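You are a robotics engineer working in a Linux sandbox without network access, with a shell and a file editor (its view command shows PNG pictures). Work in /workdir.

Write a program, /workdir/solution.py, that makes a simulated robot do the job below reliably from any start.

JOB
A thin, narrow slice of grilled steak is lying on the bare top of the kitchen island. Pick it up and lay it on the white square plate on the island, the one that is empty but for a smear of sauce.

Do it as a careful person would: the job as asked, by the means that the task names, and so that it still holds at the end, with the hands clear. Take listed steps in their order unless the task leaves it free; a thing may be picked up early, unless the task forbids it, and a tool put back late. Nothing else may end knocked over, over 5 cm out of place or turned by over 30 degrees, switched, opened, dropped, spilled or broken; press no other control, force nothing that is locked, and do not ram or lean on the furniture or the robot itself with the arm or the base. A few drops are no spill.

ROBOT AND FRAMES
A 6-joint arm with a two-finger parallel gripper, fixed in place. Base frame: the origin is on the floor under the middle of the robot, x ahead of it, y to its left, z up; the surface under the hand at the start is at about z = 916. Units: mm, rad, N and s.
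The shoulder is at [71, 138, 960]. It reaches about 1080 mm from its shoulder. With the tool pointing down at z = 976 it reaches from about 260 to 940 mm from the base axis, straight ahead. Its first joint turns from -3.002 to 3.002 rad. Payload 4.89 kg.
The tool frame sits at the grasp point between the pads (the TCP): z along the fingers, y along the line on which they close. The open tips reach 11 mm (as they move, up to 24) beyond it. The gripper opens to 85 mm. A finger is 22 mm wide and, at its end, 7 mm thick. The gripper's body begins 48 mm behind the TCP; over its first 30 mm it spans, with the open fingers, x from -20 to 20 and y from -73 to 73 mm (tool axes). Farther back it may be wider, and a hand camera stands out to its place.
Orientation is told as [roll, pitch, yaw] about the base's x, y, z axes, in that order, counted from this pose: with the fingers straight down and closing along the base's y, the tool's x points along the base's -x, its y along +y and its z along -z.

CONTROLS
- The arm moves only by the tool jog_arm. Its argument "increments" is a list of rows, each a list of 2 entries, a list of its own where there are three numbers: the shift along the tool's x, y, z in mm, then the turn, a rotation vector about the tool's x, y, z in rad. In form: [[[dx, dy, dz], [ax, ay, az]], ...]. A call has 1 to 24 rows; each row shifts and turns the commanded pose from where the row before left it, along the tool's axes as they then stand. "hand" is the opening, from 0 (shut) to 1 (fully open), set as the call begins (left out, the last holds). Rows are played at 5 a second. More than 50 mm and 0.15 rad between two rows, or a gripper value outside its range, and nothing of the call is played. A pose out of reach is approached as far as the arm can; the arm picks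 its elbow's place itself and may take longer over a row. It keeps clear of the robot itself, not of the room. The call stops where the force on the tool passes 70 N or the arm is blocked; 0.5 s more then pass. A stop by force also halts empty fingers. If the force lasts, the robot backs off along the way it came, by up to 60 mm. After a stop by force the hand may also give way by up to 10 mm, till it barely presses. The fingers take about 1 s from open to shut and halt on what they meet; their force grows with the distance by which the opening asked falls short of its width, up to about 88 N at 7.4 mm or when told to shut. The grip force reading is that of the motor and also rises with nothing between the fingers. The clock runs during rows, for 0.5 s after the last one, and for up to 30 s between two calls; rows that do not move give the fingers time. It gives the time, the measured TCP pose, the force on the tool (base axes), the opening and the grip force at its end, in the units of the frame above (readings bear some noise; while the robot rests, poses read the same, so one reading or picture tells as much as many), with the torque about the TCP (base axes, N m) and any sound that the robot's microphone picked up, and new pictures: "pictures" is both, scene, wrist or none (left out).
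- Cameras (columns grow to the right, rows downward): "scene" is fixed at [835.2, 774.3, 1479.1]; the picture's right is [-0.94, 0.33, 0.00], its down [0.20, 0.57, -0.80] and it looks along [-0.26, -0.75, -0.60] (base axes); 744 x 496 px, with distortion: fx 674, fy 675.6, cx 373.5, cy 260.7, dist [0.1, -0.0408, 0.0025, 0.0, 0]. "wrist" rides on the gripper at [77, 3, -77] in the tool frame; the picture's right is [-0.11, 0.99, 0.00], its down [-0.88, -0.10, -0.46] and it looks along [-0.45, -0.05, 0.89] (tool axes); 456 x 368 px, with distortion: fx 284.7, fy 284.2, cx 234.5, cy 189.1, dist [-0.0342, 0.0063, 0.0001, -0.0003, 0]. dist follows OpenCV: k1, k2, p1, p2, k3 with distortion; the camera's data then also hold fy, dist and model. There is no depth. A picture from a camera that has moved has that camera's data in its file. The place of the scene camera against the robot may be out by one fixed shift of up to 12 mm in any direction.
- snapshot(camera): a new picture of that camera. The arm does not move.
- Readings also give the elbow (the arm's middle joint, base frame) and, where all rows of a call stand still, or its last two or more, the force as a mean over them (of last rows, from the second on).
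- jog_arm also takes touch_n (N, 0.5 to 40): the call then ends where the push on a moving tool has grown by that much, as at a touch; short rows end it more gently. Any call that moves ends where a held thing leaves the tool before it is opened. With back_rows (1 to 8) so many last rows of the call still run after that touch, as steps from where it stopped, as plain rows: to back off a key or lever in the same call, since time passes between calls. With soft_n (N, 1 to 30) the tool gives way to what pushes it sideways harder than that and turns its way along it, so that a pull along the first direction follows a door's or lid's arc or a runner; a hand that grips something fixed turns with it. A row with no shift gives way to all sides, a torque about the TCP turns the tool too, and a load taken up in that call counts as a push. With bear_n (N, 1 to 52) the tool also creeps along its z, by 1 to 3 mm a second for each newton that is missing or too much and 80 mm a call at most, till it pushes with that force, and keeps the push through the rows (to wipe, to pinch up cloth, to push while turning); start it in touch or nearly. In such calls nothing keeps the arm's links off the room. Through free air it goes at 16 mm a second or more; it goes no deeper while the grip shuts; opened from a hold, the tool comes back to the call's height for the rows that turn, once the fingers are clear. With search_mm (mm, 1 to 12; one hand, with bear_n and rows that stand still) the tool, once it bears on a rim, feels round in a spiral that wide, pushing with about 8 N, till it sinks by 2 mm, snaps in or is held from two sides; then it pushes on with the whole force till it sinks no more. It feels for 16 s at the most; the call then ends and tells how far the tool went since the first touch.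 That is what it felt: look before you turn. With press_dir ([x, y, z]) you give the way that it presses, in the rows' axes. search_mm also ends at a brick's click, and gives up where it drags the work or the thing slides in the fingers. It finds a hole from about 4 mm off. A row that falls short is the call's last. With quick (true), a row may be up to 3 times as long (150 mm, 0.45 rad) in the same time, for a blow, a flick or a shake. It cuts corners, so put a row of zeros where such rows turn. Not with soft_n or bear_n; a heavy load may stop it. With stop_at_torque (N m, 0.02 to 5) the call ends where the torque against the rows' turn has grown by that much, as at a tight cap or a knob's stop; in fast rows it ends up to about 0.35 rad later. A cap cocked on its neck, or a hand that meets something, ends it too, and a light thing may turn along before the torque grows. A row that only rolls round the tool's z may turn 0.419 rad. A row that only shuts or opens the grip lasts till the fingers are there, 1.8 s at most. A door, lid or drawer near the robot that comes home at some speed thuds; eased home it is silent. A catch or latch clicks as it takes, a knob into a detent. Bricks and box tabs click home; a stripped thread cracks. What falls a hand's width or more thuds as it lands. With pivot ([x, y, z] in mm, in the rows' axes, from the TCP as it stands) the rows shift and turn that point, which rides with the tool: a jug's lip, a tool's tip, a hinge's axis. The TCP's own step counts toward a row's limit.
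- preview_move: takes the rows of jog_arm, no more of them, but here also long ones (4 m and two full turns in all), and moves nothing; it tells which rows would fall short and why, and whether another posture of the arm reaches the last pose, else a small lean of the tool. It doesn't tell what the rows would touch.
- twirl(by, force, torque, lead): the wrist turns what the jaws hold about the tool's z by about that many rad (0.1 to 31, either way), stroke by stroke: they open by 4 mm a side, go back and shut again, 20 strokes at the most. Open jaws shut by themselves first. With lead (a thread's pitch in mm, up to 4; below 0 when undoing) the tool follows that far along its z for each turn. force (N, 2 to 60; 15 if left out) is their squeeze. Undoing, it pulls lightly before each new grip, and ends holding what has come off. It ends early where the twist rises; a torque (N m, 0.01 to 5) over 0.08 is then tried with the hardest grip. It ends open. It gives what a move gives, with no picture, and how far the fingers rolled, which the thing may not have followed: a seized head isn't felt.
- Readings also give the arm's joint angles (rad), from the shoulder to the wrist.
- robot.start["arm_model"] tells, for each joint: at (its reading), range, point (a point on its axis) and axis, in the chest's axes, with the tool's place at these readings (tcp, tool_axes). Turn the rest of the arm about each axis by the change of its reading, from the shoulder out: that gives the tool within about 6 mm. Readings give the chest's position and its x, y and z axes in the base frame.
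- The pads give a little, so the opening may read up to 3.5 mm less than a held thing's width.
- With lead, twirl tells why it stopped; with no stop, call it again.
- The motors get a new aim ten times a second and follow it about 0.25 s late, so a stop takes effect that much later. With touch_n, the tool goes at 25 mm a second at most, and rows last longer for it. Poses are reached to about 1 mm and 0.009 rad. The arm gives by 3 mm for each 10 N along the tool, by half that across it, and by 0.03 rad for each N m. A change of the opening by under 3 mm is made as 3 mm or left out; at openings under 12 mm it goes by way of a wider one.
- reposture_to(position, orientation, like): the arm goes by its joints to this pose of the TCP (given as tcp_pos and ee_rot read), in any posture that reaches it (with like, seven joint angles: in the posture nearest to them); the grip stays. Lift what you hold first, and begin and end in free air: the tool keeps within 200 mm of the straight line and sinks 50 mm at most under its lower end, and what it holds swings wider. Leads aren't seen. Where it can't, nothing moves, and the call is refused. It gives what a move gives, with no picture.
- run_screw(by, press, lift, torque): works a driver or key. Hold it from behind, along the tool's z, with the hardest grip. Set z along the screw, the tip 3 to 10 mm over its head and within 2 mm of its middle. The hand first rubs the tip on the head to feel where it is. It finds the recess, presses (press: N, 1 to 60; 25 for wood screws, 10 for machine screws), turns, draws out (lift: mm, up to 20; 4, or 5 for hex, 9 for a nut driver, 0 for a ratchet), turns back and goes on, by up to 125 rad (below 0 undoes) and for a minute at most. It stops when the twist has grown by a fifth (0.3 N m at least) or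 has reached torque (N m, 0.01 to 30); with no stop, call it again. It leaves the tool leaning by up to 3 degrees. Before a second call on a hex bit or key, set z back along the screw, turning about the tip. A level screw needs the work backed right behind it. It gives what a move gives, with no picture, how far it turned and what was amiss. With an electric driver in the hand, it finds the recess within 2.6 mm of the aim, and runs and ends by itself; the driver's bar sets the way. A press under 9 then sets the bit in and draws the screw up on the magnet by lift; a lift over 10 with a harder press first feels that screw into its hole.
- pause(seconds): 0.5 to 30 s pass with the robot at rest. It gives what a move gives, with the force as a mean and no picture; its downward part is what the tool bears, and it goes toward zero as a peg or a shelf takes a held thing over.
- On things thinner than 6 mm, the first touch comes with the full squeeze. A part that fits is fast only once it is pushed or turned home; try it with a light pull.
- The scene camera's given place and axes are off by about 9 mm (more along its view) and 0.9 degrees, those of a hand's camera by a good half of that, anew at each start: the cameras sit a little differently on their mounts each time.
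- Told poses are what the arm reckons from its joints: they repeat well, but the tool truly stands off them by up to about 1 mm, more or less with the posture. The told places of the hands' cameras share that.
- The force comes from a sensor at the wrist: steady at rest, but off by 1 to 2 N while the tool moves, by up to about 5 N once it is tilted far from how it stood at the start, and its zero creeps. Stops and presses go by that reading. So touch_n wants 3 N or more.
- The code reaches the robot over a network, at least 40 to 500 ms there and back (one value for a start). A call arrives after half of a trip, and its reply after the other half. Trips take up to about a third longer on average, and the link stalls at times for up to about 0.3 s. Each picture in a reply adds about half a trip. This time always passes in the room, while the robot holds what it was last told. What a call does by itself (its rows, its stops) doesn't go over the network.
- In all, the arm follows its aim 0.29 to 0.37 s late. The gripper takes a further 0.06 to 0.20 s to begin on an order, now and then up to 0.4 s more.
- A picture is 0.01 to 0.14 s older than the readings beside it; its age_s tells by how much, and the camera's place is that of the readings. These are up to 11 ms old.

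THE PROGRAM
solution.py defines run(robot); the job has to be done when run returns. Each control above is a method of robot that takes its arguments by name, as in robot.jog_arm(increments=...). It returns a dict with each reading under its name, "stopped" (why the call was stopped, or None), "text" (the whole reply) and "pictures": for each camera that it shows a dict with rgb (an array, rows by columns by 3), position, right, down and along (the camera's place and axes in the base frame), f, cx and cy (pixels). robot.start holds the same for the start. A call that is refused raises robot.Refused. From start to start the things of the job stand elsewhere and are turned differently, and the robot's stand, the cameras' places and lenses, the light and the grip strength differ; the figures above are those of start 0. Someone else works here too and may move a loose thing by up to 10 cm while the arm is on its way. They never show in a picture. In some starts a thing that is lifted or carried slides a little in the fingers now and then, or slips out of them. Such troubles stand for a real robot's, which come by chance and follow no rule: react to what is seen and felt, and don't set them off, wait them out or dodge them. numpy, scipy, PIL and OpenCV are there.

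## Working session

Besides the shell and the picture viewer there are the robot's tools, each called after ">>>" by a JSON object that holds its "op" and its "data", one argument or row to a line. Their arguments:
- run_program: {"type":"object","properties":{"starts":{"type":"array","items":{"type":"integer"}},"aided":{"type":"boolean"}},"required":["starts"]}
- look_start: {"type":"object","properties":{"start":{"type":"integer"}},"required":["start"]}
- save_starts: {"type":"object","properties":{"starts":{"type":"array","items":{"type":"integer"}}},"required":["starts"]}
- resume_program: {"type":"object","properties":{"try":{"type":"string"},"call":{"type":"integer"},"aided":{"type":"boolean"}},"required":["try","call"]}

Start 0 reads:
t: 0.0
tcp_pos: [429.1, 105.1, 1200.6]
ee_rot: [0.0, -0.002, 0.0]
contact_force: [0.0, 0.0, 0.0]
torque: [0.0, 0.0, 0.0]
opening: 85.2
finger_force: 0.1
joint angles: [-0.08, -0.298, 0.0, 1.674, 1.375, 1.571, -0.08]
elbow: [-64.0, 16.9, 1365.9]
chest position: [0.2, 0.0, 960.1]
chest axes: [[1.0, 0.0, 0.0], [0.0, 1.0, 0.0], [0.0, 0.0, 1.0]]
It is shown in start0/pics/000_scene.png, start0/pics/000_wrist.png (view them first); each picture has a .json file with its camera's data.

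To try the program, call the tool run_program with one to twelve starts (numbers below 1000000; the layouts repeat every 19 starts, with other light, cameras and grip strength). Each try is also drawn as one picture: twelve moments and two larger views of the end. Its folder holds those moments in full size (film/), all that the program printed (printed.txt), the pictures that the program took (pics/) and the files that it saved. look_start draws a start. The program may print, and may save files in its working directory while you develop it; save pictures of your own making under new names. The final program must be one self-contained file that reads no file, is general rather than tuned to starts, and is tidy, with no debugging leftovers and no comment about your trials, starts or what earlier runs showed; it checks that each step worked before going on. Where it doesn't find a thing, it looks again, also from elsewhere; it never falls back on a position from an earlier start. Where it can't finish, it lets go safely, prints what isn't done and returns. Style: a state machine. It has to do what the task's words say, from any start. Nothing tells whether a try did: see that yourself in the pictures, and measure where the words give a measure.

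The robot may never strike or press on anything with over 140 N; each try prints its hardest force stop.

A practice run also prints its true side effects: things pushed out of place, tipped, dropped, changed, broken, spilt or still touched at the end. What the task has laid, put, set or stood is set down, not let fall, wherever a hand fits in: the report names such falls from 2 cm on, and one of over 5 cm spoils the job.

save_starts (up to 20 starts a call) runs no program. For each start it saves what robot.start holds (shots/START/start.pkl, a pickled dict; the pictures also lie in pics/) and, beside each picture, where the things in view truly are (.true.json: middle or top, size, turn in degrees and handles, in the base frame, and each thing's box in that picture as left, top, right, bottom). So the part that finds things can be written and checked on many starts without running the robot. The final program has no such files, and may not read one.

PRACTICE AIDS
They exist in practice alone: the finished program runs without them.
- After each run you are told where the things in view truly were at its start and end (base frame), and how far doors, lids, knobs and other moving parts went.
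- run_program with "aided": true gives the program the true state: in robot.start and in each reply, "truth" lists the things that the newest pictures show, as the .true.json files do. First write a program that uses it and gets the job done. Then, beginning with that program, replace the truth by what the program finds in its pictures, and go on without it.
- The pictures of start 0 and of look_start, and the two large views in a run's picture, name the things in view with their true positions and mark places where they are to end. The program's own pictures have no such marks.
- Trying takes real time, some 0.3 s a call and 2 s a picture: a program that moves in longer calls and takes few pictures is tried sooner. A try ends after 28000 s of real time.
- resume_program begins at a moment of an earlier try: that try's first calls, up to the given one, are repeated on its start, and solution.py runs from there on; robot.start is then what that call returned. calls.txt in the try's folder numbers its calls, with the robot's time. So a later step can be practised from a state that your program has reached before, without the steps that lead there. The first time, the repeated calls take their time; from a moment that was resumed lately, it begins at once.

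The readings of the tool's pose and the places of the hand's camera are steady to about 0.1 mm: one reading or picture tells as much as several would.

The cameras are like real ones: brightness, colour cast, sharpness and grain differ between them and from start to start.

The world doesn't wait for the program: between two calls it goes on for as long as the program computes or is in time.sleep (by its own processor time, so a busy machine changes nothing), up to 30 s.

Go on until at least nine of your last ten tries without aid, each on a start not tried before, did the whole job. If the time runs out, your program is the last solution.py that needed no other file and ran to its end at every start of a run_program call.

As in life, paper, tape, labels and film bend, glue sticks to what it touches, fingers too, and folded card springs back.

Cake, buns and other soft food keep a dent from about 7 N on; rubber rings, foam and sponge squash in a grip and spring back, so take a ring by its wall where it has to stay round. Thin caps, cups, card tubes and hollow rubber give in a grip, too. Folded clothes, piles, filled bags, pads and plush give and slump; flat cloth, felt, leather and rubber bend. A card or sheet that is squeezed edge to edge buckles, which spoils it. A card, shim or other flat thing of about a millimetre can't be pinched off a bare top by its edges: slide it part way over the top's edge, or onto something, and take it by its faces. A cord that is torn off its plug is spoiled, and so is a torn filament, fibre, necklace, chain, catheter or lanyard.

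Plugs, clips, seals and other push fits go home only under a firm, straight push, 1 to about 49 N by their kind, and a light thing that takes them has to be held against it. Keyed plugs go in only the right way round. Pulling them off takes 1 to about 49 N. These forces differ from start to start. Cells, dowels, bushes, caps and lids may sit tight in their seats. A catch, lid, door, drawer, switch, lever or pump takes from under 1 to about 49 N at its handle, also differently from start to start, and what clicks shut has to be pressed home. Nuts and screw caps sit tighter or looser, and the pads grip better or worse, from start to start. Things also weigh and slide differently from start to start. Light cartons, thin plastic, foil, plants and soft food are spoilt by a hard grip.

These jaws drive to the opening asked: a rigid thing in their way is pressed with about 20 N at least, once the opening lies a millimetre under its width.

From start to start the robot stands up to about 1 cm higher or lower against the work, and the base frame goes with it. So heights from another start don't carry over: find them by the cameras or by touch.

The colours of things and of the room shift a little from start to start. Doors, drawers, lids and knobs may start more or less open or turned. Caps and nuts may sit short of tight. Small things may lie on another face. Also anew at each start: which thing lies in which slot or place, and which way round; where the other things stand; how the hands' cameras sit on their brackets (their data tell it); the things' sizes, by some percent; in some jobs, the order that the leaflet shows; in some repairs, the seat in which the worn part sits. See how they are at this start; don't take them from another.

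```bash
cd /workdir; ls -laR . | head -50; cat start0/pics/*.json
```

```text
.:
total 16
drwxr-xr-x  4 agent agent 4096 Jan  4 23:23 .
drwxr-xr-x 22 root  root  4096 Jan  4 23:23 ..
drwxr-xr-x  2 agent agent 4096 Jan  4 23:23 pics
drwxr-xr-x  3 agent agent 4096 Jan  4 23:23 start0

./pics:
total 8
drwxr-xr-x 2 agent agent 4096 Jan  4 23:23 .
drwxr-xr-x 4 agent agent 4096 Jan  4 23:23 ..

./start0:
total 12
drwxr-xr-x 3 agent agent 4096 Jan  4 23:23 .
drwxr-xr-x 4 agent agent 4096 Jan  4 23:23 ..
drwxr-xr-x 2 agent agent 4096 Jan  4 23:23 pics

./start0/pics:
total 744
drwxr-xr-x 2 agent agent   4096 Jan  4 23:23 .
drwxr-xr-x 3 agent agent   4096 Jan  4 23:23 ..
-rw-r--r-- 1 agent agent    267 Jan  1  1970 000_scene.json
-rw-r--r-- 1 agent agent 512315 Jan  1  1970 000_scene.png
-rw-r--r-- 1 agent agent    276 Jan  1  1970 000_wrist.json
-rw-r--r-- 1 agent agent 227431 Jan  1  1970 000_wrist.png
{"position": [835.2, 774.3, 1479.1], "right": [-0.9436, 0.331, 0.0], "down": [0.1987, 0.5664, -0.7998], "along": [-0.2648, -0.7547, -0.6002], "f": 674.0, "cx": 373.5, "cy": 260.7, "fy": 675.6, "dist": [0.1, -0.0408, 0.0025, 0.0, 0], "model": "radial", "age_s": 0.035}{"position": [352.5, 108.2, 1277.5], "right": [0.1127, 0.9936, -0.0025], "down": [0.8831, -0.099, 0.4587], "along": [0.4555, -0.0539, -0.8886], "f": 284.7, "cx": 234.5, "cy": 189.1, "fy": 284.2, "dist": [-0.0342, 0.0063, 0.0001, -0.0003, 0], "model": "radial", "age_s": 0.026}
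```

View /workdir/start0/pics/000_scene.png

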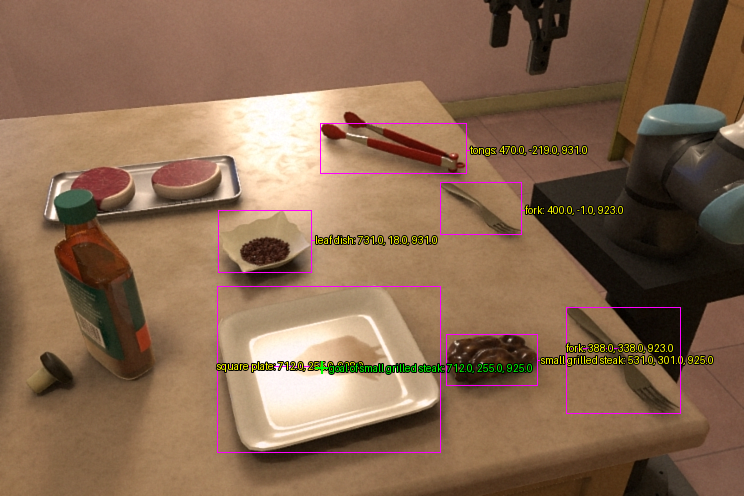

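View /workdir/start0/pics/000_wrist.png

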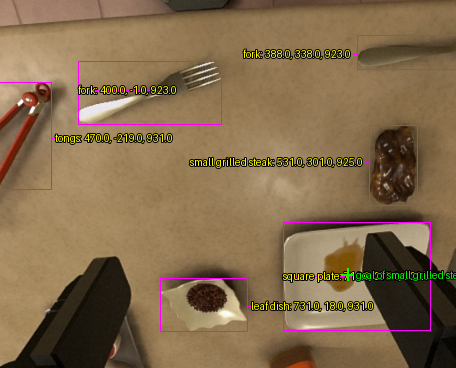

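>>> {"op": "save_starts", "data": {
  "starts": [0,1,2,3,4,5,6,7,8,9,10,11,12,13,14,15,16,17,18]
}}

```text
shots/0: start.pkl, pics/000_scene.true.json, pics/000_wrist.true.json
shots/1: start.pkl, pics/000_scene.true.json, pics/000_wrist.true.json
shots/2: start.pkl, pics/000_scene.true.json, pics/000_wrist.true.json
shots/3: start.pkl, pics/000_scene.true.json, pics/000_wrist.true.json
shots/4: start.pkl, pics/000_scene.true.json, pics/000_wrist.true.json
shots/5: start.pkl, pics/000_scene.true.json, pics/000_wrist.true.json
shots/6: start.pkl, pics/000_scene.true.json, pics/000_wrist.true.json
shots/7: start.pkl, pics/000_scene.true.json, pics/000_wrist.true.json
shots/8: start.pkl, pics/000_scene.true.json, pics/000_wrist.true.json
shots/9: start.pkl, pics/000_scene.true.json, pics/000_wrist.true.json
shots/10: start.pkl, pics/000_scene.true.json, pics/000_wrist.true.json
shots/11: start.pkl, pics/000_scene.true.json, pics/000_wrist.true.json
shots/12: start.pkl, pics/000_scene.true.json, pics/000_wrist.true.json
shots/13: start.pkl, pics/000_scene.true.json, pics/000_wrist.true.json
shots/14: start.pkl, pics/000_scene.true.json, pics/000_wrist.true.json
shots/15: start.pkl, pics/000_scene.true.json, pics/000_wrist.true.json
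shots/16: start.pkl, pics/000_scene.true.json, pics/000_wrist.true.json
shots/17: start.pkl, pics/000_scene.true.json, pics/000_wrist.true.json
shots/18: start.pkl, pics/000_scene.true.json, pics/000_wrist.true.json
```

```bash
cd /workdir; ls shots/0 shots/0/pics; cat shots/0/pics/000_scene.true.json; echo; python -c "
import pickle
d=pickle.load(open('shots/0/start.pkl','rb'))
for k,v in d.items():
    if k=='pictures':
        for c,p in v.items(): print(c,{a:(b if a!='rgb' else b.shape) for a,b in p.items()})
    else: print(k,repr(v))
"; nproc; free -g; python -c "import cv2,scipy,numpy,sys;print(cv2.__version__,scipy.__version__,numpy.__version__,sys.version)"; pip list 2>/dev/null
```

```text
shots/0:
pics
start.pkl

shots/0/pics:
000_scene.json
000_scene.png
000_scene.true.json
000_wrist.json
000_wrist.png
000_wrist.true.json
{"time_s": 0.0, "things": [{"name": "small grilled steak", "centre": [531.0, 301.0, 925.0], "corners": [[575.0, 320.0, 927.0], [475.0, 314.0, 920.0], [482.0, 280.0, 921.0], [572.0, 281.0, 930.0]], "top_z": 938.0, "box": [446, 334, 537, 385]}, {"name": "square plate", "centre": [712.0, 255.0, 928.0], "size": [213.0, 213.0, 25.0], "yaw": 0.0, "tilt": 0, "foot_top_z": [916.0, 941.0], "box": [217, 286, 440, 452]}, {"name": "fork", "centre": [400.0, -1.0, 923.0], "size": [183.0, 25.0, 14.0], "yaw": 101.0, "tilt": 0, "foot_top_z": [916.0, 930.0], "box": [440, 182, 521, 234]}, {"name": "fork", "centre": [388.0, 338.0, 923.0], "size": [183.0, 25.0, 14.0], "yaw": 91.0, "tilt": 0, "foot_top_z": [916.0, 930.0], "box": [566, 307, 680, 413]}, {"name": "leaf dish", "centre": [731.0, 18.0, 931.0], "size": [153.0, 135.0, 31.0], "yaw": 59.0, "tilt": 0, "foot_top_z": [916.0, 947.0], "box": [218, 210, 311, 272]}, {"name": "tongs", "centre": [470.0, -219.0, 931.0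], "size": [269.0, 45.0, 30.0], "yaw": -55.0, "tilt": 0, "foot_top_z": [916.0, 946.0], "handles": [[440.0, -202.0, 931.0]], "box": [320, 123, 466, 173]}]}
stopped None
text 't: 0.0\ntcp_pos: [429.1, 105.1, 1200.6]\nee_rot: [0.0, -0.002, 0.0]\ncontact_force: [0.0, 0.0, 0.0]\ntorque: [0.0, 0.0, 0.0]\nopening: 85.2\nfinger_force: 0.1\njoint angles: [-0.08, -0.298, 0.0, 1.674, 1.375, 1.571, -0.08]\nelbow: [-64.0, 16.9, 1365.9]\nchest position: [0.2, 0.0, 960.1]\nchest axes: [[1.0, 0.0, 0.0], [0.0, 1.0, 0.0], [0.0, 0.0, 1.0]]'
t 0.0
tcp_pos [429.1, 105.1, 1200.6]
ee_rot [0.0, -0.002, 0.0]
contact_force [0.0, 0.0, 0.0]
torque [0.0, 0.0, 0.0]
opening 85.2
finger_force 0.1
joint angles [-0.08, -0.298, 0.0, 1.674, 1.375, 1.571, -0.08]
elbow [-64.0, 16.9, 1365.9]
chest position [0.2, 0.0, 960.1]
chest axes [[1.0, 0.0, 0.0], [0.0, 1.0, 0.0], [0.0, 0.0, 1.0]]
scene {'position': array([ 835.2,  774.3, 1479.1]), 'right': array([-0.9436,  0.331 ,  0.    ]), 'down': array([ 0.1987,  0.5664, -0.7998]), 'along': array([-0.2648, -0.7547, -0.6002]), 'f': 674.0, 'cx': 373.5, 'cy': 260.7, 'fy': 675.6, 'dist': array([ 0.1   , -0.0408,  0.0025,  0.    ,  0.    ]), 'model': 'radial', 'age_s': 0.035, 'rgb': (496, 744, 3)}
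wrist {'position': array([ 352.5,  108.2, 1277.5]), 'right': array([ 0.1127,  0.9936, -0.0025]), 'down': array([ 0.8831, -0.099 ,  0.4587]), 'along': array([ 0.4555, -0.0539, -0.8886]), 'f': 284.7, 'cx': 234.5, 'cy': 189.1, 'fy': 284.2, 'dist': array([-0.0342,  0.0063,  0.0001, -0.0003,  0.    ]), 'model': 'radial', 'age_s': 0.026, 'rgb': (368, 456, 3)}
arm_model {'at': [-0.07994, -0.29915, 0.0, 1.67377, 1.37567, 1.5701, -0.07959], 'range': [[-2.96706, 2.96706], [-1.65806, 1.95477], [0.0, 0.0], [0.03491, 2.86234], [-1.15192, 4.76475], [-2.96706, 2.96706], [-3.05433, 3.05433]], 'point': [[60.0, 0.0, 0.0], [71.0, 137.6, 0.0], [71.0, 137.6, 0.0], [-64.3, 17.0, 406.1], [318.9, -13.7, 482.6], [329.1, 112.9, 482.6], [428.9, 104.9, 382.7]], 'axis': [[0.0, 0.0, 1.0], [0.0799, 0.9968, 0.0], [0.0, 0.0, 0.0], [0.0799, 0.9968, 0.0], [-0.0799, -0.9968, 0.0], [-0.9968, 0.0799, -0.0012], [0.0012, 0.0005, -1.0]], 'slides': [False, False, False, False, False, False, False], 'tcp': [429.1, 105.0, 240.6], 'tool_axes': [[-1.0, 0.0004, -0.0012], [0.0004, 1.0, 0.0005], [0.0012, 0.0005, -1.0]]}
2
               total        used        free      shared  buff/cache   available
Mem:               3           0           3           0           0           3
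Swap:              0           0           0
4.12.0 1.16.1 2.3.5 3.13.15 (main, Aug  5 2026, 12:25:43) [GCC 15.3.0]
```

```bash
cd /workdir; mkdir -p dev; cat > dev/mont.py <<'E'
import pickle,sys,numpy as np,cv2
def load(s): return pickle.load(open(f'/workdir/shots/{s}/start.pkl','rb'))
def mont(ims,n):
    ims=list(ims)
    while len(ims)%n: ims.append(np.zeros_like(ims[0]))
    return np.vstack([np.hstack(ims[i:i+n]) for i in range(0,len(ims),n)])
if __name__=='__main__':
    for j,rng in enumerate([range(0,6),range(6,12),range(12,19)]):
        cv2.imwrite(f'/workdir/dev/scene{j}.png',mont([load(s)['pictures']['scene']['rgb'] for s in rng],2 if j<2 else 3)[...,::-1])
    cv2.imwrite('/workdir/dev/wrist.png',mont([load(s)['pictures']['wrist']['rgb'] for s in range(19)],4)[...,::-1])
E
python dev/mont.py
```

```text
(no output)
```

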